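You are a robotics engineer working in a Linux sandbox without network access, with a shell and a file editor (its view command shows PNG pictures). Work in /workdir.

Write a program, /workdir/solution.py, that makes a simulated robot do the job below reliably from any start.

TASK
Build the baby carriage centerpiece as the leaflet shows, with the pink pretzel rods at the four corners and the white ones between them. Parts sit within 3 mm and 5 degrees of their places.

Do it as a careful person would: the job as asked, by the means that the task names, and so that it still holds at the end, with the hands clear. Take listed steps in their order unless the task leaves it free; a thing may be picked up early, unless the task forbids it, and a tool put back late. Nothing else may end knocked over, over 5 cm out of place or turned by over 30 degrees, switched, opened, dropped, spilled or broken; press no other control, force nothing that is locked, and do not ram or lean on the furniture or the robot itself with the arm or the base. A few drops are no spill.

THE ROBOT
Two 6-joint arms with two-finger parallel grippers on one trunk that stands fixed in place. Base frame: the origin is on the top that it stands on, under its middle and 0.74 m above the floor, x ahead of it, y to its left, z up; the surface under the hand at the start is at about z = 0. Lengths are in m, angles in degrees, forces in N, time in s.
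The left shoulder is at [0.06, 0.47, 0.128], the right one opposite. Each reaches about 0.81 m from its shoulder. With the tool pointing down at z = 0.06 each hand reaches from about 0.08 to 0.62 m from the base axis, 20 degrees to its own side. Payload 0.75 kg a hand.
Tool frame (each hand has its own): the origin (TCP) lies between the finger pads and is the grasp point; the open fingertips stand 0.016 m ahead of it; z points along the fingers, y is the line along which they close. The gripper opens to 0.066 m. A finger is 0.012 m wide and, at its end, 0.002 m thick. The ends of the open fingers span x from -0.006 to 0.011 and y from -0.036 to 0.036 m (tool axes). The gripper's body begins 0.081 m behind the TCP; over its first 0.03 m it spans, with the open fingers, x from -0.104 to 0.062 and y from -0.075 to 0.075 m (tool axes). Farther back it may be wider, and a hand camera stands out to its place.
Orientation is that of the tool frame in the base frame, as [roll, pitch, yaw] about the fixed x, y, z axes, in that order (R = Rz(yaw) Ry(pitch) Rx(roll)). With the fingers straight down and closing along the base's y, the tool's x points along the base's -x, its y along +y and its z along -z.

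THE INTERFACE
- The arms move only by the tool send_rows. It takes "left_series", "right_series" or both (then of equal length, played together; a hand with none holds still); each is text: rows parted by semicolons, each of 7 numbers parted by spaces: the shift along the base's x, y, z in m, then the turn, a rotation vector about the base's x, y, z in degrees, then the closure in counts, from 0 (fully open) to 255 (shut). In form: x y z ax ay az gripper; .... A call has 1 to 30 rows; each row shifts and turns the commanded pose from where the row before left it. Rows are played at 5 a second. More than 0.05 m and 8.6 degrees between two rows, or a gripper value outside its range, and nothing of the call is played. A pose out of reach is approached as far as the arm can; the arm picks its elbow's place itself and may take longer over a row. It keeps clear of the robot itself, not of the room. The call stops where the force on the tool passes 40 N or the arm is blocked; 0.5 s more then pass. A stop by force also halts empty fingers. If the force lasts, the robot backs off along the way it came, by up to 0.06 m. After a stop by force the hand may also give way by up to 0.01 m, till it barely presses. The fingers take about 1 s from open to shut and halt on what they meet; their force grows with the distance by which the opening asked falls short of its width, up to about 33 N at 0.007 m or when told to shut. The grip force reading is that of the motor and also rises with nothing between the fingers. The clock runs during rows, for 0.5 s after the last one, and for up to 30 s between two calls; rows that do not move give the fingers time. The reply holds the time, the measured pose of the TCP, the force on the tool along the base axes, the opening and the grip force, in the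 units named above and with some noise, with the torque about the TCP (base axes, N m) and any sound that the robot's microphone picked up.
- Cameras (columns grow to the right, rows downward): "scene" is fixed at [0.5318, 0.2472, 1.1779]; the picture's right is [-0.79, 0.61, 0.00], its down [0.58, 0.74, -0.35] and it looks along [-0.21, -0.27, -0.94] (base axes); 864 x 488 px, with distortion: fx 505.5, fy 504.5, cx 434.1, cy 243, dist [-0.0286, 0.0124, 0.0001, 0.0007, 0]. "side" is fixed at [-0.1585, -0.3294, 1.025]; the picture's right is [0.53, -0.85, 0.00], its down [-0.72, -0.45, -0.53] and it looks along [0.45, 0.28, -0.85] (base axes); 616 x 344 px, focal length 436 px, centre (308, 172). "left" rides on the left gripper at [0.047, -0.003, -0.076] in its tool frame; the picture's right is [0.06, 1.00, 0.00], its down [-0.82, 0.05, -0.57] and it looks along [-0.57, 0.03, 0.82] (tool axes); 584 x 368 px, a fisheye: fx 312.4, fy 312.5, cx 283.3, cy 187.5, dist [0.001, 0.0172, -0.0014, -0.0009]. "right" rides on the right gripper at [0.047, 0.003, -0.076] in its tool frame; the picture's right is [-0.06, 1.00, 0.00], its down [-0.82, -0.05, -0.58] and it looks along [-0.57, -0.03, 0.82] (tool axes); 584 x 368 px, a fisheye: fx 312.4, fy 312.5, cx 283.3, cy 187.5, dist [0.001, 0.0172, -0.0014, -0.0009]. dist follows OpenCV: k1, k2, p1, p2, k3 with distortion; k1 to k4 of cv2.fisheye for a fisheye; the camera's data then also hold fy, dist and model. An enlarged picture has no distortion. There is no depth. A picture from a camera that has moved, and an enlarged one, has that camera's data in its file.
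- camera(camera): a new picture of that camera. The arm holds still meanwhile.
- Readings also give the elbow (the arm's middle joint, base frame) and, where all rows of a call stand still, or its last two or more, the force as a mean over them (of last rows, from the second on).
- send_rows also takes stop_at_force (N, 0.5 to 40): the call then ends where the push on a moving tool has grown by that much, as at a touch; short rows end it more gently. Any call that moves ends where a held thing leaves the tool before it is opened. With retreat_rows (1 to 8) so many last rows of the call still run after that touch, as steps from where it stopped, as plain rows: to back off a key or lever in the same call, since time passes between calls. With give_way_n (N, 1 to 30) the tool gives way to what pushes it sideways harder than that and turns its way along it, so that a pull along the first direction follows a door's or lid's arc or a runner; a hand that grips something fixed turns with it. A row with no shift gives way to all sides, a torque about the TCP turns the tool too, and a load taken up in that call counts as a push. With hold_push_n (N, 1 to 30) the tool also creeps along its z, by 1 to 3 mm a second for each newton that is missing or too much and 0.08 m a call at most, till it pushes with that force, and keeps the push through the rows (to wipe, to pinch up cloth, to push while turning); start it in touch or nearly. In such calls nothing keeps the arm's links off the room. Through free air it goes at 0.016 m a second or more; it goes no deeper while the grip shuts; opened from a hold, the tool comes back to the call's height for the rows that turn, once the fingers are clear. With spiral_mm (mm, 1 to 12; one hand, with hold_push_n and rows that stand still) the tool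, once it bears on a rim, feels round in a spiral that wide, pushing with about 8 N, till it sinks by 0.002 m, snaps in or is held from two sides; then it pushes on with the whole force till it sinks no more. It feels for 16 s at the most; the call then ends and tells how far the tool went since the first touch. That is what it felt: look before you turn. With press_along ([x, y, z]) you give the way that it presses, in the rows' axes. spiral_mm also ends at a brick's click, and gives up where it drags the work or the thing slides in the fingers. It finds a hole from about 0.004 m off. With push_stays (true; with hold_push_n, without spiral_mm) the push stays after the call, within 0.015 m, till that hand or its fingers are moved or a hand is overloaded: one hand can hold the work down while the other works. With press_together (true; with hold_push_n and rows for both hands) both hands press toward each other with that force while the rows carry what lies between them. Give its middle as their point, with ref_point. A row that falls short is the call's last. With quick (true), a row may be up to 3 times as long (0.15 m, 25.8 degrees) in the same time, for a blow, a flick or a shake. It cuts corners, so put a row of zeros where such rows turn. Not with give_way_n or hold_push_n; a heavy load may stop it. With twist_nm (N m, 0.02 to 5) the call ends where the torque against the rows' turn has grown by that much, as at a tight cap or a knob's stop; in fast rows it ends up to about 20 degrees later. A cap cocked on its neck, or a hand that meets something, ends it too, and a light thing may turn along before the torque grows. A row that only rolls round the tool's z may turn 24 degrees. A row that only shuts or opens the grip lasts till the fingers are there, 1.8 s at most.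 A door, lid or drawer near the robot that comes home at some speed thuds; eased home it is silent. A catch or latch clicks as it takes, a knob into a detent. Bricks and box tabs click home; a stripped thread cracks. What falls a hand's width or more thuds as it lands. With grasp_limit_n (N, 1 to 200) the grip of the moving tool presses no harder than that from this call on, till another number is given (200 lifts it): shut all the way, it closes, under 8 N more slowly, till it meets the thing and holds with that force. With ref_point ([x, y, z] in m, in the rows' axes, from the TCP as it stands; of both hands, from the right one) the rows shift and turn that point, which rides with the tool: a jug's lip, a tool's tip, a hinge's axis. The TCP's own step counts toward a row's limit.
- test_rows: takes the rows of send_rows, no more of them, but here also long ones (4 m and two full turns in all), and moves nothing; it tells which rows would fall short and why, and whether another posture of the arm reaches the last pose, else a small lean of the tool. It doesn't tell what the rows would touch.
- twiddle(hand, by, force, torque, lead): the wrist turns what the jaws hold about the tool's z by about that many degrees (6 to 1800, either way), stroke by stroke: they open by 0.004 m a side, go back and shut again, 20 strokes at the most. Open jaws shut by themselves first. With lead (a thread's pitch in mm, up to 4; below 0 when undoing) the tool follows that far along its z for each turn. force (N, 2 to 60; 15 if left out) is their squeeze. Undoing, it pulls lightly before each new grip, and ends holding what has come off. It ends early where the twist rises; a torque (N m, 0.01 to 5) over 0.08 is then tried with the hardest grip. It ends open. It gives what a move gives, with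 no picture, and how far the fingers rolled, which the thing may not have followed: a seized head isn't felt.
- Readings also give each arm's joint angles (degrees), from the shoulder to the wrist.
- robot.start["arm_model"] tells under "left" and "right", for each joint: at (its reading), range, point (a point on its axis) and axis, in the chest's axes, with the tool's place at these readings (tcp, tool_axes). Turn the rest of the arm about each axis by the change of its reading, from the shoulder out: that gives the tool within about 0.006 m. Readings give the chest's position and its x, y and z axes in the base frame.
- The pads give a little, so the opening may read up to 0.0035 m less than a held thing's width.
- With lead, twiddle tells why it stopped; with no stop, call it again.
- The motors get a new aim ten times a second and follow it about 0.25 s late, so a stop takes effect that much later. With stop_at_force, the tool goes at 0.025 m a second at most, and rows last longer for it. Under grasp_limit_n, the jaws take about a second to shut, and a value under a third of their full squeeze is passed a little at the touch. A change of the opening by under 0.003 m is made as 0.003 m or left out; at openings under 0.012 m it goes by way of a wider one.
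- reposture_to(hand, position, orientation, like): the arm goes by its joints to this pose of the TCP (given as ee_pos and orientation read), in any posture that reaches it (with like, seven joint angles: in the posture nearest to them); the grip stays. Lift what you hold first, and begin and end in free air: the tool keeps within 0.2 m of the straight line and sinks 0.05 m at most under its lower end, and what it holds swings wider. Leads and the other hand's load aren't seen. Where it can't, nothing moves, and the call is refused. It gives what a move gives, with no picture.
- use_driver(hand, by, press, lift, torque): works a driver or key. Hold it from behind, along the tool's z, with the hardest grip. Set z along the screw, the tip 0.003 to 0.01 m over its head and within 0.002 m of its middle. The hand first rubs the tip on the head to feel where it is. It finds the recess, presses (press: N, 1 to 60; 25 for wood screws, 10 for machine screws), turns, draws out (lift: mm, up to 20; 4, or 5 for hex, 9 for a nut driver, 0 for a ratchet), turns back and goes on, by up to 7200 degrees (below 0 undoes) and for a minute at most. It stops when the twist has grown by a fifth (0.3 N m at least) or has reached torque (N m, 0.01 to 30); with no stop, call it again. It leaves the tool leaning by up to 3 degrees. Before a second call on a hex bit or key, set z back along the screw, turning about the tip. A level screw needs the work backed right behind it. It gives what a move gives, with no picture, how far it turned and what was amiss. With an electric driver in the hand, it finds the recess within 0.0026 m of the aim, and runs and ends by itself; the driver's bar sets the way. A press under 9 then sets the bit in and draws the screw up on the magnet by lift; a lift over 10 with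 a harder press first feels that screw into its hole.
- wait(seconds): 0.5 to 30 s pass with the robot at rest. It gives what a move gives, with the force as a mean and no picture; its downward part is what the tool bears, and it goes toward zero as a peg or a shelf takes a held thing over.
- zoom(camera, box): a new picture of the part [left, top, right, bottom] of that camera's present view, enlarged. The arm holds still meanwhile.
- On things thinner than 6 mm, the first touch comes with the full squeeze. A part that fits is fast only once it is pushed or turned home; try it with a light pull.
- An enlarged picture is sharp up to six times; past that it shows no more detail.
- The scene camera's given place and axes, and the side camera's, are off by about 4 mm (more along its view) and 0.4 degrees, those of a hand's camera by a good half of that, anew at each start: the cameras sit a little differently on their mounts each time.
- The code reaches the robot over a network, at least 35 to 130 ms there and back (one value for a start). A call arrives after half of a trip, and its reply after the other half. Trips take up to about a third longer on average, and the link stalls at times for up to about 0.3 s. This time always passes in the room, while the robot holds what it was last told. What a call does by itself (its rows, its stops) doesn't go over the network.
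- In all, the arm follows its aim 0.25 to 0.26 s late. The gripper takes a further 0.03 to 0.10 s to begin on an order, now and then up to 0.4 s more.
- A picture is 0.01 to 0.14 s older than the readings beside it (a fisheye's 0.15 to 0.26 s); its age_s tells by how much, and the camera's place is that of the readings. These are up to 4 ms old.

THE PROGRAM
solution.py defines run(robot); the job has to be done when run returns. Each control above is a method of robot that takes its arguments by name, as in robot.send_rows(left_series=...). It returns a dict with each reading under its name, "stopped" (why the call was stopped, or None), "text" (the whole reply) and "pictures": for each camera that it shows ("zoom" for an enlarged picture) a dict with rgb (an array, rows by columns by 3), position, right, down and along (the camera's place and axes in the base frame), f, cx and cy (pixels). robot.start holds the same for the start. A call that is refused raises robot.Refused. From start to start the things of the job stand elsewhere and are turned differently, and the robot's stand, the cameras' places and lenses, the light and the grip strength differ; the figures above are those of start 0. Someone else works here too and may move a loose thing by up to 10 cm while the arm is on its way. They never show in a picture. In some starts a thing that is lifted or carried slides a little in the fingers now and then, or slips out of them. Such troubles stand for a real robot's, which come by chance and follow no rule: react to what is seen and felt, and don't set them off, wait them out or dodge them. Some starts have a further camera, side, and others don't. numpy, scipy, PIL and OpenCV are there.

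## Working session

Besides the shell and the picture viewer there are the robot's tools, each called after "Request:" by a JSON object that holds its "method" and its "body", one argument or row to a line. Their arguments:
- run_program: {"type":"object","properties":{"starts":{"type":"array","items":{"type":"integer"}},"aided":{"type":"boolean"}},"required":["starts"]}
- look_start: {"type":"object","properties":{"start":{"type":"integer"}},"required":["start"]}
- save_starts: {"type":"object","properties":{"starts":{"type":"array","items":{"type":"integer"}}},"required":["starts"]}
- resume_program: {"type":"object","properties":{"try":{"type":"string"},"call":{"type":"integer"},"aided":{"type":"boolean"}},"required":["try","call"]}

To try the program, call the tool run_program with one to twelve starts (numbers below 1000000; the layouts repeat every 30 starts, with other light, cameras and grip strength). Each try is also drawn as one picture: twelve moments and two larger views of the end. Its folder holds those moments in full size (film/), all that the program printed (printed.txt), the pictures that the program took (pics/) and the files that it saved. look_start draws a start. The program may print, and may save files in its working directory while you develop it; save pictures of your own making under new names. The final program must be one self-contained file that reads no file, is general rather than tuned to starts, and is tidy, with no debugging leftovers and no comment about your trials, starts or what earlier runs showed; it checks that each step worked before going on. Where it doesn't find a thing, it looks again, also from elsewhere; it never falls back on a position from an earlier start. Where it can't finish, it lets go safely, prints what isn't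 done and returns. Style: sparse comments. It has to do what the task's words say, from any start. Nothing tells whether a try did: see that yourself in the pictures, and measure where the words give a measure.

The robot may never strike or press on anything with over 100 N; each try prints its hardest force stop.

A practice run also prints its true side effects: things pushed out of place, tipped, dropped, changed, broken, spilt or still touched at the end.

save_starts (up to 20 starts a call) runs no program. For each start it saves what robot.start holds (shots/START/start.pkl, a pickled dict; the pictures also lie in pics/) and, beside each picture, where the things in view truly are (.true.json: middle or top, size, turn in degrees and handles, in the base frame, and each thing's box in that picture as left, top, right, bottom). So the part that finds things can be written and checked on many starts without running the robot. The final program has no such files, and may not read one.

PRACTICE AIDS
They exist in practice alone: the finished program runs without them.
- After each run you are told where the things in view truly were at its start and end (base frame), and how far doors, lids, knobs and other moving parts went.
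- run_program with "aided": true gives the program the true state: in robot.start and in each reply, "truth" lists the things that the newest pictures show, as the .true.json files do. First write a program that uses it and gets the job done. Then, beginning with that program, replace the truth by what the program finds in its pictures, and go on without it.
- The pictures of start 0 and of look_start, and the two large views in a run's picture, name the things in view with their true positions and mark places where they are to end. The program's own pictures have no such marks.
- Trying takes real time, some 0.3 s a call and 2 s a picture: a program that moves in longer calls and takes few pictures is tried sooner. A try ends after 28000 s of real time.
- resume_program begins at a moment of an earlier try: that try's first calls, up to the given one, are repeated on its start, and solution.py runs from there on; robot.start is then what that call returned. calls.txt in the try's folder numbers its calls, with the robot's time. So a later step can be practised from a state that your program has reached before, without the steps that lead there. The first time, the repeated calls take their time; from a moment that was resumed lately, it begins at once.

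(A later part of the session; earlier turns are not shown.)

```bash
cd /workdir && cat src/i_job.py
```

```text
# ---------------------------------------------------------------- choosing grasps and places

STATION = flat(0.24, 0.0, 45 * DEG)
BACK = shift(z=-0.05)


def stance(side, poses, width, room):
    """The cost of a few tool poses, for their postures and their room."""
    postures = [ik(side, T) for T in poses]
    cost = max(map(posture_cost, postures))
    if cost > 6:
        return np.inf
    hand = hand_balls(min(width, OPEN))
    least = min(room.clearance(arm_balls(side, q, hand), 0.01) for q in postures)
    return np.inf if least < 0.0005 else cost + (max(0.007 - least, 0) / 0.004) ** 2


class Plan:
    """A way to take a thing to a seat; placed is the thing's final pose on the seat's base."""

    def __init__(self, cost, arm, thing, grasp, seat, base, placed):
        self.cost, self.arm, self.thing, self.grasp, self.seat, self.base, self.placed = cost, arm, thing, grasp, seat, base, placed

    def goal(self, height, aside=0.0):
        """The tool pose that holds the thing so far out of its seat."""
        return self.base.T @ pose(self.seat.way * height + aside) @ self.placed @ inv(self.thing.local)

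    def misfit(self):
        """How far the thing's highest tip is out of the seat, and how far any is aside."""
        tips = self.thing.kind.tips
        d = apply(inv(self.base.T) @ self.thing.T, tips) - apply(self.placed, tips)
        return (d @ self.seat.way).max(), np.linalg.norm(np.cross(d, self.seat.way), axis=1).max()


class Planner(World):
    @property
    def chassis(self):
        return self.all_of(CHASSIS)[0]

    def free(self, seats):
        return [s for s in seats if not any(t.seat is s and t.home for t in self.things)]

    def loose(self, kind):
        """The parts of a kind to choose from: one that is in a hand or out of true comes first."""
        things = [t for t in self.all_of(kind) if not t.home]
        return [t for t in things if isinstance(t.parent, Arm)] or [t for t in things if t.seat][:1] or things

    def way_out(self, thing):
        return thing.parent.T[:3, :3] @ thing.seat.way * (thing.seat.stroke + 0.016) if thing.seat else 0.04 * EZ

    def pick_cost(self, arm, thing, grasp, T, room):
        if np.linalg.norm(T[:3, 3] - SHOULDER[arm.side]) > 0.8:
            return np.inf
        T = T @ grasp.T
        return 0.6 * stance(arm.side, [T, T @ BACK, pose(self.way_out(thing)) @ T], grasp.opening, room)

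    def picks(self, things):
        """Each way to take one of the things: its cost, the arm, the thing and the grasp."""
        found = []
        for thing in things:
            for arm in self.arms.values():
                if arm.held is thing:
                    return [(0.0, arm, thing, Grasp(inv(thing.local), arm.width + 0.001, 0))]
                room = self.room(arm, [thing], alone=True)
                found += [(g.cost + 1.5 * thing.shunned.count(g) + self.pick_cost(arm, thing, g, thing.T, room), arm, thing, g)
                          for g in thing.kind.grasps + ([] if thing.parent else thing.kind.spare) if not arm.held]
        return cheapest(found, None)

    def plan(self, picks, seats, moved=np.eye(4)):
        """The cheapest plan with one of the picks, were the carriage moved by the given transform."""
        best, known, things = None, {}, {thing for _, _, thing, _ in picks}
        room = Room([(t.kind, moved @ t.T if t.rides_on(self.chassis) else t.T) for t in self.things if t not in things])
        for cost, arm, thing, grasp in picks:
            if best and cost > best.cost:
                break
            for seat in [s for s in seats if all(t is thing or t.seat is not s for t in self.things)]:
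                base = self.all_of(seat.base)[0]
                B = moved @ base.T
                near, far = (pose(B[:3, :3] @ seat.way * (seat.stroke + h)) for h in (0.018, seat.headroom))
                for turned in thing.kind.turns + ([turn(EZ, np.pi)] if thing.kind is DECK else []):
                    T = B @ seat.T @ turned @ grasp.T
                    key = arm.side, (T.round(3) + 0.0).tobytes()
                    if key not in known:
                        known[key] = stance(arm.side, [T, T @ BACK, near @ T], grasp.width + 0.009, room)
                        if seat.headroom and known[key] < np.inf:
                            known[key] += 0.25 * stance(arm.side, [far @ T], grasp.width, room)
                    if cost + known[key] < (best.cost if best else np.inf):
                        best = Plan(cost + known[key], arm, thing, grasp, seat, base, seat.T @ turned)
        return best

    def touch_up(self, cost, arm, thing, grasp):
        """A plan for a part that is in its seat but out of true, unless it had better be drawn out first."""
        if thing.seat and cost < 4 and thing.setbacks % 3:
            plan = Plan(cost, arm, thing, grasp, thing.seat, thing.parent, thing.placed)
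            out, aside = plan.misfit()
            trace('touch up', thing.kind.name, out / MM, aside / MM)
            return plan if out < thing.seat.stroke - 0.004 and aside < 2.5 * MM else None

    def spots(self, thing, rest):
        """Poses for a thing on free parts of the table, the roomiest first."""
        room, chosen = Room([(t.kind, t.T) for t in self.things if t is not thing]), []
        places = [(room.clearance(np.array([[x, y, 0.015, 0]]), 0.14, False), x, y)
                  for x in np.arange(0.1, 0.47, 0.02) for y in np.arange(-0.44, 0.45, 0.02)]
        for free, x, y in sorted(places, reverse=True):
            if free > 0.04 and all(np.hypot(x - u, y - v) > 0.055 for u, v in chosen):
                chosen.append((x, y))
        poses = [flat(x, y, yaw) @ pose(-apply(rest, thing.kind.middle) * (1, 1, 0)) @ rest
                 for x, y in chosen for yaw in np.arange(0, 360, 30) * DEG]
        return [T for T in poses if room.clearance(carried(thing.kind, T), table=False) > 0.015]

    def detour(self, thing, seats):
        """The cost, the arm, the grasp and a spot for laying a thing down where it is handier for its seat."""
        holds = self.picks([thing])[:8]
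        grasps = [g for g in thing.kind.grasps + thing.kind.spare[:24] if (thing.kind.rests[0] @ g.T)[2, 2] < -0.3]
        onward = [self.plan([(g.cost, arm, thing, g)], seats) for arm in self.arms.values() for g in grasps]
        onward = cheapest([(p.cost, p.arm, thing, p.grasp) for p in onward if p], 16)
        room, found = Room([(t.kind, t.T) for t in self.things if t is not thing]), []
        for T in self.spots(thing, thing.kind.rests[0]):
            first = cheapest((0.3 * cost + self.pick_cost(arm, thing, g, T, room), arm, g) for cost, arm, _, g in holds)
            for there, arm, grasp in first:
                far = 2 * gap(thing.T, T)[0] + 0.1 * gap(thing.T, T)[1]
                found += [(there + far + cost + self.pick_cost(a, thing, g, T, room), arm, grasp, T) for cost, a, _, g in onward]
        return cheapest(found)

    def stations(self):
        """Poses of the carriage with room to turn, the handiest for both arms first."""
        room = Room([(t.kind, t.T) for t in self.things if not t.rides_on(self.chassis) and not isinstance(t.parent, Arm)])
        spots = []
        for x in np.arange(0.18, 0.4, 0.01):
            for y in np.arange(-0.12, 0.13, 0.01):
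                free = room.clearance(np.array([[x, y, 0.02, 0.107]]), table=False)
                spots.append((np.hypot(x - STATION[0, 3], 2 * (y - STATION[1, 3])) + 6 * max(0.012 - free, 0), x, y))
        chosen = []
        for cost, x, y in sorted(spots):
            if all(np.hypot(x - u, y - v) > 0.035 for _, u, v in chosen) and len(chosen) < 10:
                chosen.append((cost, x, y))
        poses = [(cost + abs(a) * 0.0015, flat(x, y, yaw_of(STATION) + a * DEG + half)) for cost, x, y in chosen
                 for a in (0, 18, -18, 36, -36) for half in (0, np.pi)]
        return [T for _, T in sorted(poses, key=lambda p: p[0] + 0.005 * gap(p[1], self.chassis.T)[1])]

    def tracks(self, goal):
        """Free ways on the table from the carriage's pose to another."""
        carriage, start = [t for t in self.things if t.rides_on(self.chassis)], self.chassis.T
        room = Room([(t.kind, t.T) for t in self.things if t not in carriage and not isinstance(t.parent, Arm)])
        body = np.concatenate([carried(t.kind, inv(start) @ t.T) for t in carriage])
        need = min(0.006, room.clearance(np.c_[apply(start, body[:, :3]), body[:, 3]], table=False) - 0.001)
        way, short = goal[:2, 3] - start[:2, 3], wrap(yaw_of(goal) - yaw_of(start))
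        s = np.linspace(0, 1, int((np.linalg.norm(way) + 0.1 * abs(short)) / 0.007) + 3)
        early, late = np.clip(2 * s, 0, 1), np.clip(2 * s - 1, 0, 1)
        for angle in (short, short - np.sign(short) * 2 * np.pi)[:2 if abs(short) > 2.4 else 1]:
            for gone, turned in ((s, s), (early, late), (late, early)):
                track = [flat(*(start[:2, 3] + g * way), yaw_of(start) + t * angle) for g, t in zip(gone, turned)]
                if all(room.clearance(np.c_[apply(T, body[:, :3]), body[:, 3]], table=False) > need for T in track):
                    yield track

    def shove_plan(self, goal):
        """An arm, a part of the carriage, a grasp and a track by which to slide the carriage to a pose."""
        chassis = self.chassis
        carriage = [t for t in self.things if t.rides_on(chassis)]
        handles = [t for t in carriage if t is chassis or t.home and t.kind in (LONG_PANEL, DECK, HOOD)]
        outside = Room([(t.kind, t.T) for t in self.things if t not in carriage and not isinstance(t.parent, Arm)])
        for track in self.tracks(goal):
            best = (np.inf,)
            for arm in [a for a in self.arms.values() if not a.held]:
                for thing in handles:
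                    room = self.room(arm, [thing], alone=True)
                    for grasp in thing.kind.grasps:
                        held = inv(chassis.T) @ thing.T @ grasp.T
                        postures = [ik(arm.side, T @ held) for T in track]
                        cost = 2 * grasp.cost + thing.shunned.count(grasp) + max(map(posture_cost, postures))
                        if cost < best[0] and np.abs(np.diff(postures, axis=0)).max() < 1:
                            cost += stance(arm.side, [track[0] @ held, track[0] @ held @ BACK], grasp.opening, room)
                            cost += stance(arm.side, [T @ held for T in track[::3]] + [goal @ held @ BACK], grasp.opening, outside)
                            if cost < best[0]:
                                best = cost, arm, thing, grasp, track
            if best[0] < 8:
                return best[1:]

    def prospects(self, kind):
        """The picks that will be there for a kind of part wherever the carriage stands, the easiest at no cost."""
        things = self.loose(kind)
        picks = self.picks(things)
        if things[0].seat:
            return cheapest([(g.cost, arm, things[0], g) for arm in self.arms.values() for g in kind.grasps], None)
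        if not picks:
            return []
        ease, arm, thing, _ = picks[0]
        picks = [(cost - ease, a, t, g) for cost, a, t, g in picks if t is thing]
        if not thing.parent:
            picks += [(2.5 + g.cost, arm, thing, g) for g in kind.grasps if g.cost < 2.5 and (thing.rest @ g.T)[2, 2] < -0.7]
        return cheapest(picks, None)

    def better_station(self, steps, urgent):
        """A shove to where the arms best reach the free seats of these steps, if one is called for."""
        jobs = []
        for kind, seats in steps:
            picks = self.prospects(kind)
            jobs += [(picks, seat) for seat in ([picks[0][2].seat] if picks and picks[0][2].seat else seats) if picks]

        def costs(T):
            plans = [self.plan(picks, [seat], T @ inv(self.chassis.T)) for picks, seat in jobs]
            found = [min(p.cost, 8) if p else 8 for p in plans]
            return sorted(found)[:2] if steps[0][0] is WHEEL else found

        now, options = costs(self.chassis.T), []
        if not jobs or max(now) < 3.5 and not urgent:
            return None
        for T in self.stations()[:70]:
            there = costs(T)
            if sum(there) < sum(now) - 1.5:
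                options.append((sum(there) + 0.02 * len(options), T))
                if max(there) < 2 and self.shove_plan(T):
                    break
        for _, T in cheapest(options, None):
            if shove := self.shove_plan(T):
                trace('shove', T[:2, 3], yaw_of(T) / DEG, shove[0].side, shove[1].kind.name, np.array(now), np.array(costs(T)))
                return shove


# ---------------------------------------------------------------- handling the parts

class Builder(Planner):
    def go(self, arm, T):
        q = ik(arm.side, T)
        if q is None:
            raise Failed(f'a pose is out of the {arm.side} arm\'s reach')
        self.travel(arm, q)

    def make_way(self, arm, T, margin=0.035):
        """Parks the other arm if it is near this one's work."""
        other = self.other(arm)
        balls = Room([], arm_balls(other.side, other.joints, self.hand(other)))
        postures = [q for q in (ik(arm.side, T), ik(arm.side, T @ BACK)) if q is not None]
        if any(balls.clearance(arm_balls(arm.side, q, self.hand(arm)), 0.06, False) < margin for q in postures):
            self.park(other)

    def close_in(self, arm, thing, grasp):
        """Steers the open fingers round a thing and shuts them."""
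        root, was = thing.root, thing.T
        thing.shunned.append(grasp)
        self.make_way(arm, was @ grasp.T)
        arm.set_opening(grasp.opening)
        self.go(arm, shift(z=0.02) @ was @ grasp.T @ BACK)
        least = 0.33 if thing.setbacks else 0.45
        if self.find(self.picture(arm.side), root, True, least) == 0:
            if not self.find(self.picture(arm.side, apply(root.T, root.kind.points), 0.02), root, True, least):
                raise Missing(root)
        for back in (0.045, 0.022):
            if gap(was, thing.T)[0] > 0.015 or gap(was, thing.T)[1] > 10 * DEG:
                raise Failed(f'the {thing.kind.name} lies differently than was thought')
            arm.settle(thing.T @ grasp.T @ shift(z=-back), 2 * MM, 2)
            view = self.picture(arm.side, self.in_sight(arm.side, [thing]), 0.035)
            if root is not thing:
                self.see(view, root, True, least)
            seen = self.find(view, thing, False, least)
            trace('close in', thing.kind.name, seen, untwist(inv(thing.T @ grasp.T) @ arm.T) / np.r_[[MM] * 3, [DEG] * 3])
            if seen == 0:
                arm.glide(thing.T @ grasp.T @ BACK)
                raise Missing(thing)
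        arm.settle(thing.T @ grasp.T @ shift(z=-0.012), 1 * MM, 2)
        arm.settle(thing.T @ grasp.T, 1.2 * MM, 2)
        width = arm.shut(thing.kind.squeeze)
        trace('gripped', thing.kind.name, width / MM, untwist(inv(thing.T @ grasp.T) @ arm.T) / np.r_[[MM] * 3, [DEG] * 3])
< truncated lines 266-267 >
...go(arm, grasp.opening, arm.T)
            raise Missing(thing)
        thing.shunned.remove(grasp)

    def let_go(self, arm, opening, centred):
        arm.held = None
        arm.open(opening)
        aside = (inv(arm.T) @ centred)[1, 3]
        if abs(aside) > 1.2 * MM:
            arm.glide(arm.T @ shift(y=aside), free=False)
        arm.glide(centred @ BACK, 0.008, free=False)

    def grip(self, arm, thing, grasp):
        self.close_in(arm, thing, grasp)
        if thing.parent:
            thing.root.loosen(spread(1, 1, 0, 0, 0, 0.5))
        local = twist(untwist(inv(arm.T) @ thing.T @ grasp.T) * (1, 0, 1, 0, 1, 0)) @ inv(grasp.T)
        thing.origin, thing.seat, arm.held = (thing.parent, thing.local, thing.seat), None, thing
        thing.reset(arm, local, moved_cov(spread(1.2, 0.25, 1.2, 0.8, 2, 0.8), inv(local)))

    def take(self, arm, thing, grasp):
        away = self.way_out(thing)
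        self.grip(arm, thing, grasp)
        arm.glide(pose(away) @ arm.T, 0.006, free=False)
        trace('lifted', arm.width / MM)

    def lay_down(self, arm, T):
        thing = arm.held
        self.make_way(arm, T @ inv(thing.local))
        self.go(arm, shift(z=0.04) @ T @ inv(thing.local))
        self.slacken(thing)
        self.find(self.picture(arm.side), thing)
        arm.settle(shift(z=0.012) @ T @ inv(thing.local), 2 * MM, 2)
        arm.glide(shift(z=-0.001) @ T @ inv(thing.local), 0.004, free=False)
        thing.rest = thing.kind.rests[0]
        thing.reset(None, T, 0 * ON_TABLE)
        thing.loosen(0.3 * thing.play())
        self.let_go(arm, arm.width + 0.014, arm.T)

    def set_aside(self, arm):
        """Lays what a hand holds on a free spot: lying if the hand allows it, else as it hangs."""
        thing, room, hanging = arm.held, self.room(arm, alone=True), pose(R=arm.held.T[:3, :3])
        for rest in (thing.kind.rests[0], shift(z=-apply(hanging, thing.kind.points)[:, 2].min()) @ hanging):
            ways = [(stance(arm.side, [T @ inv(thing.local), shift(z=0.04) @ T @ inv(thing.local)], arm.width + 0.014, room), T)
                    for T in self.spots(thing, rest)]
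            for _, T in cheapest(ways):
                return self.lay_down(arm, T)

    def slacken(self, thing):
        """Allows for a held part's having slid in the fingers and pushed the carriage."""
        thing.loosen(0.08 * thing.play())
        self.chassis.loosen(spread(1, 1, 0, 0, 0, 0.5) * (1.5 if thing.kind is WHEEL else 0.1))

    def doubt(self, base, thing, points):
        cov = self.belief.doubt(base, thing)
        return max(np.sqrt(np.linalg.eigvalsh(moved_cov(cov, pose(-p))[:3, :3])[-1]) for p in points)

    def see_carriage(self, view, base):
        """Fits what a part's place is measured from; returns the best support."""
        if base.kind is CHASSIS and self.all_of(DECK)[0].home:
            return self.see(view, base, True) or 0
        return max([self.see(view, t) or 0 for t in dict.fromkeys((base.root, base))])

    def watch(self, plan, sure, wide=False):
        """Looks at the held part and its seat with one camera after the other, until its tips are known so well."""
        base, thing, seat, views, there, held = plan.base, plan.thing, plan.seat, [], [0], [0]
        mouths = apply(base.T @ pose(seat.way * seat.stroke) @ plan.placed, thing.kind.tips)
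        for name in (self.other(plan.arm).side, plan.arm.side, *self.fixed):
            points = self.in_sight(name, [base, thing] if name == plan.arm.side else [thing])
            if points is None:
                continue
            if name == plan.arm.side:
                views.append(self.picture(name, points, 0.008))
            else:
                views.append(self.picture(name, np.r_[mouths, apply(thing.T, thing.kind.points)], 0.06 if wide else 0.02))
            there.append((self.see(views[-1], base.root, True) or 0) if wide else self.see_carriage(views[-1], base))
            held.append(self.see(views[-1], thing) or 0)
            worst = min(max(there), max(held))
            if worst > (0 if len(views) > 1 else 0.6 + wide) and self.doubt(base, thing, thing.kind.tips) < sure:
                break
        if views and max(there) < 0.55 and self.rethink(views[:2], base.root, True):
            there, held = [1], [0] + [self.see(view, thing) or 0 for view in views]
        if views and min(held[1:3]) < 0.55 and self.rethink(views[:3], thing):
            held = [1]
        trace('watch', np.array(there[1:]), np.array(held[1:]), np.array(plan.misfit()) / MM, self.doubt(base, thing, thing.kind.tips) / MM,
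              rotvec(inv(base.T) @ thing.T @ inv(plan.placed)) / DEG)
        if not max(there):
            raise Missing(base)
        if not max(held):
            raise Failed(f'the {thing.kind.name} is not seen in the fingers')

    def post_observer(self, plan):
        """Takes the other hand's camera to where it sees the part go in."""
        arm, thing, stroke = plan.arm, plan.thing, plan.seat.stroke
        hover = plan.goal(stroke + 0.016)
        poses = hover, plan.goal(0), plan.goal(0) @ BACK, shift(z=0.06) @ hover
        postures = [q for q in (ik(arm.side, T) for T in poses) if q is not None]
        if not postures:
            raise Failed(f'the seat is out of the {arm.side} arm\'s reach')
        balls = np.concatenate([arm_balls(arm.side, q, self.hand(arm)) for q in postures]) + (0, 0, 0, 0.01)
        rest = [t for t in self.things if t is not thing]
        keys = [apply(plan.goal(stroke + h) @ thing.local, thing.kind.tips) for h in (0.002, 0.008)]
        keys += [apply(plan.goal(0) @ thing.local, (thing.kind.tips + 2 * thing.kind.middle) / 3)]
        scenery = [(t.kind.shape, t.T) for t in rest] + self.masks(arm, postures[0])
        self.go_look(self.other(arm), np.concatenate(keys), (0.2, 0.26, 0.32), 42, Room([(t.kind, t.T) for t in rest], balls),
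                     scenery, lambda out: 0.5 * (1 - abs(out @ hover[:3, 1])))
        self.make_way(arm, hover, 0.01)

    def engage(self, plan):
        """Pecks at the seat's mouth until the part's tips are seen to be in."""
        arm, stroke = plan.arm, plan.seat.stroke
        for peck in range(9):
            aside = np.cross(plan.seat.way, self.chance.normal(size=3)) * min(0.08 * peck, 0.4) * MM
            for _ in range(3):
                arm.settle(plan.goal(stroke + 0.003, aside), 1.0 * MM, 2)
                self.watch(plan, 0.35 * MM)
                if plan.misfit()[1] < 1.3 * MM:
                    break
            arm.glide(plan.goal(stroke - 0.006, aside), 0.003, free=False)
            self.slacken(plan.thing)
            self.watch(plan, 0.5 * MM)
            trace('peck', peck, (plan.misfit()[0] - stroke) / MM)
            if plan.misfit()[0] < stroke - 0.0025:
                return True
        return False

    def push_home(self, plan):
        for tolerance in mm(1.2, 1.5, 2.5):
            plan.arm.glide(plan.goal(-0.0015), 0.004, free=False)
            self.slacken(plan.thing)
            self.watch(plan, 0.5 * MM)
            if plan.misfit()[0] < tolerance:
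                return True
        return False

    def put(self, plan, engaged=False):
        """Brings a held part home and lets go; engaged says that it is part of the way in already."""
        arm, thing, seat = plan.arm, plan.thing, plan.seat
        self.post_observer(plan)
        if engaged:
            self.watch(plan, 0.4 * MM)
        else:
            self.go(arm, plan.goal(seat.stroke + 0.016))
        for _ in range(3):
            try:
                if not engaged:
                    self.slacken(thing)
                    self.watch(plan, 0.8 * MM, wide=True)
                    arm.settle(plan.goal(seat.stroke + 0.008), 1.5 * MM, 2)
                    self.watch(plan, 0.3 * MM)
                if (engaged or self.engage(plan)) and self.push_home(plan):
                    return self.release(plan)
            except Dropped:
                raise
            except Failed:
                self.withdraw(plan)
                raise
            self.withdraw(plan)
            engaged = False
        raise Failed(f'the {thing.kind.name} does not go in')

    def withdraw(self, plan):
        left = plan.seat.stroke + 0.016 - plan.misfit()[0]
        if plan.arm.held and left > 0:
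            plan.arm.glide(pose(plan.base.T[:3, :3] @ plan.seat.way * left) @ plan.arm.T, 0.004, free=False)

    def release(self, plan):
        thing, centred = plan.thing, plan.goal(max(plan.misfit()[0], 0))
        thing.reset(plan.base, plan.placed, spread(0.1, 0.1, 0.1, 0.1, 0.1, 0.1))
        thing.seat, thing.placed = plan.seat, plan.placed
        self.unchecked.insert(0, thing)
        self.let_go(plan.arm, plan.grasp.width + (0.02 if thing.kind is SIGN else 0.009), centred)
        self.chassis.loosen(spread(1, 1, 0, 0, 0, 0.5))

    def off_seat(self, thing):
        """How far and by what angle a part is off its place."""
        kind, T = thing.kind, inv(thing.placed) @ thing.local
        angle = np.linalg.norm(rotvec(T) if kind.spin is None else np.cross(T[:3, :3] @ kind.spin, kind.spin))
        return np.linalg.norm(apply(T, kind.middle) - kind.middle), angle

    def inspect(self, thing):
        """Measures where a released part sits; one that seems out of true is measured again from elsewhere."""
        base, share = thing.parent, (0.75, 0.75, 0.9, 0.9, 1, 1, 1.6)[min(thing.setbacks, 6)]
        thing.home, found = False, False
        for standing in (True, False):
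            thing.reset(base, thing.local, thing.play())
            for view in self.glances(thing, standing):
                if self.see_carriage(view, base) and self.find(view, thing):
                    found = True
                    if self.doubt(base, thing, [thing.kind.middle]) < 0.5 * MM:
                        break
            distance, angle = self.off_seat(thing)
            trace('inspect', thing.kind.name, found, untwist(inv(thing.placed) @ thing.local) / np.r_[[MM] * 3, [DEG] * 3],
                  distance / MM, angle / DEG, 'doubt', self.doubt(base, thing, [thing.kind.middle]) / MM)
            if found and distance < 3 * MM * share and angle < 5 * DEG * share:
                thing.home = True
                return
        if not found:
            raise Missing(thing)
        thing.setbacks += 1

    def shove(self, arm, thing, grasp, track):
        """Slides the carriage over the table."""
        chassis = self.chassis
        self.park(self.other(arm))
        self.close_in(arm, thing, grasp)
        held, drift = inv(chassis.T) @ arm.T, chassis.T @ inv(track[0])
        path = [ik(arm.side, shift(z=0.001) @ blend(drift @ T, T, s) @ held) for T, s in zip(track, np.linspace(0, 1, len(track)))]
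        if all(q is not None for q in path):
            arm.follow(path, free=False)
        T = arm.T @ inv(held)
        chassis.reset(None, flat(T[0, 3], T[1, 3], yaw_of(T)), spread(4, 4, 0.1, 0.05, 0.05, 4))
        self.unchecked = [t for t in self.all_of(DECK, WHEEL, thing.kind) if t.seat]
        self.let_go(arm, grasp.opening, arm.T)
        if not self.find(self.picture(arm.side), chassis, True):
            raise Missing(chassis)
        trace('shoved', untwist(inv(track[-1]) @ chassis.T) / np.r_[[MM] * 3, [DEG] * 3])

    def advance(self, steps, fresh):
        """Does the next thing for the first of these steps: moves the carriage, moves a part, or fits one."""
        kind, seats = steps[0]
        things = self.loose(kind)
        picks = self.picks(things)
        if picks and (plan := self.touch_up(*picks[0])):
            self.grip(plan.arm, plan.thing, plan.grasp)
            return self.put(plan, engaged=True)
        plan = self.plan(picks, seats)
        cost = plan.cost if plan else np.inf
        if fresh:
            self.census()
        if (fresh or cost > 5) and self.shoves < 12 and (shove := self.better_station(steps, not plan)):
            self.shoves += 1
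            if not fresh:
                self.census()
            return self.shove(*shove)
        for thing in [t for t in things if not t.parent and cost > 5 and t.setbacks < 4]:
            for total, arm, grasp, T in self.detour(thing, seats):
                trace('detour', kind.name, cost, total, T[:2, 3])
                if total + 1 < cost:
                    thing.setbacks += 1
                    self.take(arm, thing, grasp)
                    return self.lay_down(arm, T)
        if not plan:
            raise Failed(f'there is no way to fit the {kind.name}')
        trace('plan', kind.name, plan.arm.side, float(cost), plan.seat.T[:3, 3] / MM, 'tilt', float(np.arccos(-plan.grasp.T[2, 2]) / DEG))
        if not plan.arm.held:
            self.take(plan.arm, plan.thing, plan.grasp)
        self.put(plan)

    def recover(self, trouble):
        thing = trouble.thing
        thing.setbacks += 1
        if isinstance(trouble, Dropped):
            fell, (parent, local, thing.seat) = thing.T, thing.origin
            thing.parent.held = None
            thing.reset(parent, local, 0 * ON_TABLE)
            if parent and self.confirm(thing):
                return
            thing.reset(None, fell, ON_TABLE)
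        self.refind(thing.root)
        if thing.parent and not self.confirm(thing):
            self.refind(thing)

    def open_steps(self):
        """The leaflet's steps that are not done, stage by stage."""
        stages = [[(kind, self.free(seats)) for kind, seats in stage if self.free(seats)] for stage in STAGES]
        return [steps for steps in stages if steps]

    def build(self):
        for arm in self.arms.values():
            self.calibrate_mount(arm)
        self.survey()
        self.chance, self.unchecked, self.shoves = np.random.default_rng(0), [], 0
        left, troubles, reviewed, trouble = None, 0, False, None
        for _ in range(90):
            try:
                if isinstance(trouble, (Missing, Dropped)):
                    self.recover(trouble)
                trouble = None
                if not self.all_of(PINK_ROD):
                    self.sort_rods()
                while self.unchecked:
                    if self.unchecked[0].seat:
                        self.inspect(self.unchecked[0])
                    self.unchecked.pop(0)
                stages = self.open_steps()
                if stages:
                    fresh, left = left is None or len(stages) < left, min(left or 9, len(stages))
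                    self.advance(stages[0], fresh)
                elif reviewed:
                    return
                else:
                    self.unchecked, reviewed = self.all_of(WHEEL, DECK, HOOD, HANDLE, WHITE_ROD, PINK_ROD, SIGN), True
            except Failed as error:
                trace('TROUBLE', str(error))
                trouble, troubles = error, troubles + 1
                if troubles > 14:
                    raise
        raise Failed('the parts do not stay in place')
```

```bash
cd /workdir && cat src/h_world.py src/j_run.py
```

```text
# ---------------------------------------------------------------- looking

ON_TABLE = spread(8, 8, 0.1, 0.03, 0.03, 5)
PARKED = np.array([0, -50, 115, 0, 105, 0]) * DEG


class World:
    """The robot, the things around it and what is known of their poses."""

    def __init__(self, robot):
        self.robot, self.belief, self.things, self.templates = robot, Belief(), [], {}
        self.arms = {side: Arm(robot, self.belief, side) for side in SHOULDER}
        self.cameras = {side: arm.camera for side, arm in self.arms.items()}
        self.lenses = {name: View(pic) for name, pic in robot.start['pictures'].items()}
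        self.fixed = [name for name in ('scene', 'side') if name in self.lenses]
        for name in self.fixed:
            self.cameras[name] = Frame(self.belief, None, self.lenses[name].T, spread(4, 4, 7, 0.4, 0.4, 0.4))
        self.kitchen = self.add(UNSEEN_KITCHEN, None, np.eye(4), spread(0, 40, 0, 0, 0, 0))

    def other(self, arm):
        return next(a for a in self.arms.values() if a is not arm)

    def add(self, kind, parent, local, cov):
        self.things.append(Thing(self.belief, kind, parent, local, cov))
        return self.things[-1]

    def all_of(self, *kinds):
        return [t for t in self.things if t.kind in kinds]

    def masks(self, arm, q=None):
        frames = chain(arm.side, arm.joints if q is None else q)
        links = Shape()
        for a, b, r in ((1, 2, 0.06), (2, 4, 0.042)):
            links.tube(frames[a][:3, 3], frames[b][:3, 3], r, ROBOT, weight=0)
        return [(hand_mask(arm.width), frames[-1]), (links, np.eye(4))]

    def scenery(self, but=()):
        return ([(t.kind.shape, t.T) for t in self.things if t not in but]
                + [m for arm in self.arms.values() for m in self.masks(arm)])

    def hand(self, arm, width=None):
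        balls = hand_balls(arm.width if width is None else width)
        return np.r_[balls, carried(arm.held.kind, arm.held.local)] if arm.held else balls

    def room(self, arm, but=(), alone=False):
        other = self.other(arm)
        balls = arm_balls(other.side, other.joints, self.hand(other)) + (0, 0, 0, 0.02)
        return Room([(t.kind, t.T) for t in self.things if t not in but and t is not arm.held], None if alone else balls)

    def try_travel(self, arm, goal):
        """Takes an arm to a posture if there is a free way; returns whether there was."""
        if arm.astray:
            arm.resync()
        corners = route(arm.side, arm.joints, goal, self.hand(arm), self.room(arm))
        if corners is None:
            return False
        path = []
        for a, b in zip(corners, corners[1:]):
            line = joint_line(arm.side, a, b, 0.04 if arm.held else 0.05)
            path += line[:-1] + [0.3 * line[-2 % len(line)] + 0.7 * b, b]
        if arm.follow(path):
            raise Failed(f'the {arm.side} arm was stopped on its way')
        return True

    def travel(self, arm, goal):
        if not self.try_travel(arm, goal):
            self.park(self.other(arm))
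            if not self.try_travel(arm, goal):
                raise Failed(f'there is no free way for the {arm.side} arm')

    def park(self, arm):
        return np.abs(arm.joints - PARKED).max() < 6 * DEG or self.try_travel(arm, PARKED + arm.offset * (0, 0, 0, 1, 1, 1))

    def park_both(self):
        return all([self.park(arm) for arm in 2 * list(self.arms.values())][2:])

    def in_sight(self, name, things):
        """The points on some things' edges that a camera should see now; None if there are hardly any."""
        lens = self.lenses[name]
        lens.T = self.cameras[name].T
        points = np.concatenate([apply(t.T, Edges(t.kind.shape, t.T, lens, self.scenery([t]), 6).P) for t in things])
        return points if len(points) > 5 else None

    def picture(self, name, points=None, margin=0.0):
        """A whole picture, or one enlarged to the given points."""
        lens = self.lenses[name]
        lens.T = self.cameras[name].T
        if points is None:
            reply = self.robot.camera(camera=name)
            view = View(reply['pictures'][name])
        else:
            uv = np.clip(lens.pixels(points), 0, lens.size)
            middle = (uv.min(0) + uv.max(0)) / 2
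            size = np.ptp(uv, axis=0) + 2 * margin * lens.f / np.linalg.norm(points.mean(0) - lens.T[:3, 3])
            shape = np.ones(2) if name in self.arms else lens.size / lens.size[0]
            size = shape * np.clip((size / shape).max(), lens.size[0] / 6, (lens.size / shape).min())
            corner = np.clip(middle - size / 2, 0, lens.size - size)
            reply = self.robot.zoom(camera=name, box=np.r_[corner, corner + size].astype(int).tolist())
            view = View(reply['pictures']['zoom'])
        for side, arm in self.arms.items():
            if side == name:
                arm.note(ik(name, view.T @ inv(arm.mount), arm.q))
            elif side + '_ee_pos' in reply:
                arm.read(reply)
        view.name, view.T = name, self.cameras[name].T
        return view

    def model(self, thing, with_load):
        """A thing's shape, with or without what stands on it, and all that may hide it."""
        load = [t for t in self.things if t is not thing and t.rides_on(thing)] if with_load else []
        shape = Shape().add(thing.kind.shape) if load else thing.kind.shape
        for t in load:
            shape.add(t.kind.shape, inv(thing.T) @ t.T, 0.6)
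        return shape, self.scenery([thing] + load)

    def see(self, view, thing, with_load=False, least=0.45):
        """Fits a thing near where it is believed to be and takes the result in; None if it is hardly in view, else its support."""
        camera, (shape, others) = self.cameras[view.name], self.model(thing, with_load)
        view.T, T = camera.T, thing.T
        cov = 2 * self.belief.doubt(camera, thing) + spread(0.3, 0.3, 0.3, 0.15, 0.15, 0.15)
        e = Edges(shape, T, view, others, step=12)
        if len(e.P) < 4:
            return None
        blur = e.blur(cov)
        starts = [T] + [S for _, S in (shift_search(shape, T, view, min(blur * 1.2, 150), others, 3) if blur > 12 else [])]
        reach = min(blur, max(12, blur * 0.4)) * np.median(e.depth) / view.f
        fit = max((Fit(shape, start, [view], cov, others, reach, T) for start in starts), key=lambda f: f.support * f.count ** 0.2)
        trace('fit', view, thing, fit, shape, others, blur)
        if fit.count >= 10 and fit.support >= least:
            self.belief.observe(camera, thing, fit.info, fit.pull)
            return fit.support
        return 0.0 if fit.count >= 40 else None

    def rethink(self, views, thing, with_load=False):
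        """Searches all the views together for a thing that may have moved unnoticed; returns whether it had."""
        (shape, others), T, play, found = self.model(thing, with_load), thing.T, thing.play(), []
        draws = np.random.default_rng(0).multivariate_normal(np.zeros(6), play, 10)
        for view in views:
            view.T = self.cameras[view.name].T
            e = Edges(shape, T, view, others, step=12)
            if len(e.P) > 8:
                reach = np.clip(e.blur(play) * 0.6, 12, 100)
                found += cheapest([(-score, S) for d in np.r_[[np.zeros(6)], draws, -draws]
                                   for score, S in shift_search(shape, T @ twist(d), view, reach, others)], 3)
        cov = 2 * self.belief.doubt(self.cameras[views[0].name], thing) + spread(0.3, 0.3, 0.3, 0.15, 0.15, 0.15)
        here = Fit(shape, T, views, cov, others, 1 * MM)
        fits = [Fit(shape, S, views, cov + play, others, reach, T) for _, S in found for reach in mm(2, 5)[:len(views)]]
        best = max([f for f in fits if f.count > max(0.6 * here.count, 30)], key=lambda f: f.support, default=here)
        trace('rethink', thing.kind.name, len(views), here.support, best.support, untwist(inv(T) @ best.T) / np.r_[[MM] * 3, [DEG] * 3])
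        if best.support < max(0.52, here.support + (0.1 if len(views) > 1 else 0.18)):
            return False
        trace('JUMPED')
        thing.local = thing.local @ inv(T) @ best.T
        thing.loosen(0.1 * play)
        return any([self.see(view, thing, with_load) for view in views])

    def find(self, view, thing, with_load=False, least=0.45):
        """Like see, but searches more widely where the fit is poor."""
        support = self.see(view, thing, with_load, least)
        return 1.0 if support is not None and support < 0.6 and self.rethink([view], thing, with_load) else support

    def calibrate_mount(self, arm):
        view = self.lenses[arm.side]
        view.T = arm.camera.T
        shape, cov = finger_outline(arm.width), 2 * self.belief.doubt(arm.camera, arm)
        fit = max((Fit(shape, T, [view], cov, (), 3 * MM, arm.T) for _, T in shift_search(shape, arm.T, view, 24, (), 4)),
                  key=lambda f: f.support)
        if fit.support > 0.4:
            self.belief.observe(arm.camera, arm, fit.info, fit.pull)

    def whole(self, kind):
        """A thing's shape with all that stands on it."""
        shape = Shape().add(kind.shape)
        known = self.all_of(kind) if kind in (CHASSIS, *STOCK) else []
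        for base in known:
            for t in self.things:
                if t is not base and t.rides_on(base):
                    shape.add(t.kind.shape, inv(base.T) @ t.T)
        for part, T in () if known else STOCK.get(kind, ()):
            shape.add(part.shape, T)
        return shape

    def locate(self, kind, ground, but=(), was=None):
        """Searches for a kind of thing on the table and checks the likely places in enlarged pictures."""
        shape, name, likely = self.whole(kind), ground.view.name, []
        drift = self.cameras[name].T @ inv(ground.eye)
        for rest in kind.rests:
            template = Template(Shape().add(shape, rest))
            likely += [(score, drift @ T @ rest, rest) for score, T in ground.search(template, 8)]
        room = Room([(t.kind, t.T) for t in self.things if t not in but and not t.parent and t.kind not in FIXTURES])
        likely = [c for c in sorted(likely, key=lambda c: -c[0])
                  if room.clearance(np.r_[apply(c[1], kind.middle)[:2], 0.01, 0][None], table=False) > -0.009]
        others, best = self.scenery(but), (0.0, None)
        for _ in range(4):
            if not likely or best[0] > 0.62:
                break
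            view = self.picture(name, apply(likely[0][1], shape.corners()), 0.025)
            here = [np.linalg.norm(apply(c[1], kind.middle) - apply(likely[0][1], kind.middle)) < 0.04 for c in likely]
            for _, T, rest in [c for c, near in zip(likely, here) if near][:4]:
                cov = moved_cov(spread(4, 4, 5, 0.6, 0.6, 4), inv(rest))
                fit = Fit(shape, T, [view], cov, others, 5 * MM)
                fit = Fit(shape, fit.T, [view], cov, others, 2.5 * MM)
                trace('locate', view, kind, fit, shape, others, 0)
                merit = fit.support - (0 if was is None else 0.02 * gap(was, fit.T)[1])
                if fit.count > 25 and merit > best[0]:
                    best = merit, (fit, rest, view)
            likely = [c for c, near in zip(likely, here) if not near]
        return best

    def settle_on_table(self, thing, fit, rest, view):
        """Takes in a fresh fit of a thing, and that it lies on the table."""
        thing.rest, thing.seat, thing.home = rest, None, False
        thing.reset(None, fit.T, np.eye(6) * 0.02 ** 2)
        self.belief.observe(self.cameras[view.name], thing, fit.info, np.zeros(6))
        level = thing.T @ inv(rest)
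        miss = untwist(inv(thing.T) @ flat(level[0, 3], level[1, 3], yaw_of(level)) @ rest)
        loose = 0.1 if thing.steady else 2.0
        info = np.linalg.inv(moved_cov(spread(1e3, 1e3, loose, loose, loose, 1e3), inv(rest)))
        self.belief.observe(None, thing, info, info @ miss)

    def outlooks(self, low, high):
        """Pictures of a patch of the table: from the fixed cameras, then from the hands at several places."""
        self.park_both()
        for name in self.fixed:
            yield Ground(self.picture(name), low, high)
        xs, ys = (np.linspace(a, b, 2 * int((b - a) / 0.35) + 3)[1::2] for a, b in zip(low, high))
        for focus in [np.array([x, y, 0]) for x in xs for y in ys]:
            for arm in sorted(self.arms.values(), key=lambda a: np.linalg.norm(SHOULDER[a.side] - focus)):
                if not arm.held and self.go_look(arm, focus[None], (0.36, 0.44), 65):
                    yield Ground(self.picture(arm.side), np.maximum(low, focus[:2] - 0.25), np.minimum(high, focus[:2] + 0.25))
                    self.park(arm)
                    break

    def go_look(self, arm, keys, distances, height, room=None, scenery=None, taste=lambda out: 0):
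        """Takes a hand camera to where it sees the key points, best from about the given height in degrees."""
        room, focus = room or self.room(arm), keys.mean(0)
        scenery = scenery or [(t.kind.shape, t.T) for t in self.things]
        options = list(viewpoints(arm.side, arm.mount, focus, distances))
        here = apply(inv(arm.camera.T), focus)
        if unit(here) @ unit((0, -0.3, 1)) > 0.95 and 0.85 * min(distances) < np.linalg.norm(here) < 1.15 * max(distances):
            options.append((-2.0, arm.joints, arm.camera.T[:3, 3]))
        if not options:
            return False
        eyes = np.array([eye for _, _, eye in options])
        hidden = np.mean([cast_all(scenery, key, unit(eyes - key))[0] < np.linalg.norm(eyes - key, axis=1) for key in keys], 0)
        scores = [0.25 * cost + 4 * h + 0.15 * np.abs(q - arm.joints).sum() + taste(unit(eye - focus))
                  + ((np.arcsin(unit(eye - focus)[2]) / DEG - height) / 25) ** 2 for (cost, q, eye), h in zip(options, hidden)]
        hand, tried, arm.closure = self.hand(arm, OPEN), 0, 0
        for k in np.argsort(scores):
            q = options[k][1]
            if room.clearance(arm_balls(arm.side, q, hand)) > 0.025:
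                trace('vantage', arm.side, options[k][2] - focus, 'hidden', float(hidden[k]), 'score', float(scores[k]))
                tried += 1
                if options[k][0] < 0 or self.try_travel(arm, q):
                    return True
                if tried > 3:
                    break
        return False

    def glances(self, thing, standing=True, targets=None):
        """Enlarged pictures of a thing, or of some things on it: from the cameras as they stand, then from new places."""
        def outline():
            return np.concatenate([apply(t.T, t.kind.points) for t in targets])

        targets = targets or [thing]
        shown = {name: len(points) for name in self.cameras if standing and (points := self.in_sight(name, targets)) is not None}
        for name in sorted(shown, key=lambda n: -shown[n]):
            yield self.picture(name, outline(), 0.035)
        middle = (outline().min(0) + outline().max(0)) / 2
        keys, used = (middle + outline()[::len(outline()) // 6]) / 2, []
        for arm in 2 * sorted(self.arms.values(), key=lambda a: np.linalg.norm(SHOULDER[a.side] - middle)):
            scenery = [(t.kind.shape, t.T) for t in self.things if t not in targets] + self.masks(self.other(arm))
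            if not arm.held and self.go_look(arm, keys, (0.2, 0.26, 0.32), 45, None, scenery,
                                             lambda out: 6 * sum(max(out @ u - 0.7, 0) for u in used)):
                used.append(unit(arm.camera.T[:3, 3] - middle))
                yield self.picture(arm.side, outline(), 0.035)

    def confirm(self, thing):
        thing.loosen(thing.play())
        return any(self.see(view, thing.root, True) and self.see(view, thing, least=0.53) for view in self.glances(thing))

    def redness(self, view, rod):
        view.T = self.cameras[view.name].T
        eye = view.T[:3, 3]
        spots = apply(rod.T, np.random.default_rng(0).uniform((-3, -3, 55), (3, 3, 125), (400, 3)) * MM)
        rays, uv = unit(spots - eye), view.pixels(spots)
        bare = cast_all(self.scenery([rod]), eye, rays)[0] > np.linalg.norm(spots - eye, axis=1)
        rgb = sample(view.rgb, uv)[bare & view.inside(uv)] + 8.0
        rgb = rgb[rgb.max(1) < 258]
        return np.median(np.log(rgb[:, 0] / rgb[:, 1])) if len(rgb) > 50 else np.nan

    def sort_rods(self):
        """Tells the four pink rods from the four white ones; each picture in which the colours part has a vote."""
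        rods, rack, votes = self.all_of(WHITE_ROD), self.all_of(ROD_RACK)[0], np.zeros(8)
        for view in self.glances(rack, targets=rods):
            if not self.find(view, rack, True):
                continue
            red = np.array([self.redness(view, rod) for rod in rods])
            levels = np.sort(red[np.isfinite(red)])
            trace('redness', view.name, red)
            if len(levels) > 4 and np.diff(levels).max() > max(0.07, 0.4 * np.ptp(levels)):
                k = np.diff(levels).argmax()
                if max(k + 1, len(levels) - k - 1) <= 4:
                    votes += np.nan_to_num(np.sign(red - levels[k:k + 2].mean()))
            if np.ptp(np.sort(votes)[3:5]) >= 3:
                break
        trace('votes', votes)
        if np.ptp(np.sort(votes)[3:5]) < 1:
            raise Missing(rack)
        for k in np.argsort(votes)[4:]:
            rods[k].kind = PINK_ROD

    def survey_kitchen(self, view):
        """Measures how the table, and with it the wall and the counter, stand to the robot."""
        (shape, others), camera = self.model(self.kitchen, False), self.cameras[view.name]
        view.T = camera.T
        fits = [Fit(shape, shift(y=y), [view], spread(0.1, 5, 7, 0.4, 0.4, 0.4), others, 8 * MM) for y in np.arange(-0.035, 0.07, 0.01)]
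        best = max(fits, key=lambda f: f.support * f.count ** 0.2)
        trace('kitchen', view.name, best.T[1, 3] / MM, best.support, best.count, np.array([f.support for f in fits]))
        if best.support > 0.65 and best.count > 40:
            self.kitchen.kind, self.kitchen.local = KITCHEN, shift(y=best.T[1, 3])
            self.belief.observe(camera, self.kitchen, np.diag([0, (4 * MM) ** -2, 0, 0, 0, 0]), np.zeros(6))

    def survey(self):
        missing = [CHASSIS, PANEL_RACK, ROD_RACK, DECK, LEAFLET, HOOD, HANDLE]
        for count, ground in enumerate(self.outlooks((0, -0.62), (0.78, 0.55))):
            for kind in list(missing):
                support, found = self.locate(kind, ground)
                trace('survey', ground.view.name, kind.name, round(support, 2))
                if support < (0.55 if count + 1 < len(self.fixed) else 0.47):
                    continue
                thing = self.add(kind, None, found[0].T, ON_TABLE)
                for part, T in STOCK.get(kind, ()):
                    self.add(part, thing, T, spread(0.6, 0.6, 0.3, 2, 2, 1))
                self.settle_on_table(thing, *found)
                missing.remove(kind)
            if self.kitchen.kind is UNSEEN_KITCHEN and ground.view.name in self.fixed:
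                self.survey_kitchen(ground.view)
            if not missing:
                return
        raise Failed('not found: ' + ', '.join(kind.name for kind in missing))

    def refind(self, thing):
        """Finds a thing that was moved on the table, or fell on it."""
        load, was = [t for t in self.things if t.rides_on(thing)], thing.T
        middle = apply(was, thing.kind.middle)[:2]
        for ground in self.outlooks(middle - 0.16, middle + 0.16):
            support, found = self.locate(thing.kind, ground, load, was)
            trace('refind', ground.view.name, thing.kind.name, round(support, 2))
            if support > 0.47:
                self.settle_on_table(thing, *found)
                trace('moved by', untwist(inv(was) @ thing.T) / np.r_[[MM] * 3, [DEG] * 3])
                return
        raise Failed(f'the {thing.kind.name} cannot be found')

    def census(self):
        """Checks with the fixed cameras that nothing on the table was moved."""
        for thing in [t for t in self.things if not t.parent and t.kind not in FIXTURES]:
            views = (self.picture(name, apply(thing.T, self.whole(thing.kind).corners()), 0.02)
                     for name in self.fixed if self.in_sight(name, [thing]) is not None)
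            seen = []
            if not any(seen.append(self.find(view, thing, True)) or seen[-1] for view in views) and 0 in seen:
                trace('census', thing.kind.name, seen)
                raise Missing(thing)


def run(robot):
    builder = Builder(robot)
    try:
        builder.build()
    except (Failed, robot.Refused) as error:
        print(f'Stopped: {error}.')
    for arm in builder.arms.values():
        with suppress(Failed, robot.Refused):
            if arm.held:
                builder.set_aside(arm)
    with suppress(Failed, robot.Refused):
        builder.park_both()
    left = [f'{kind.name} ({len(seats)})' for steps in builder.open_steps() for kind, seats in steps]
    print('Not in place: ' + ', '.join(left) + '.' if left else 'The carriage is built.')
```

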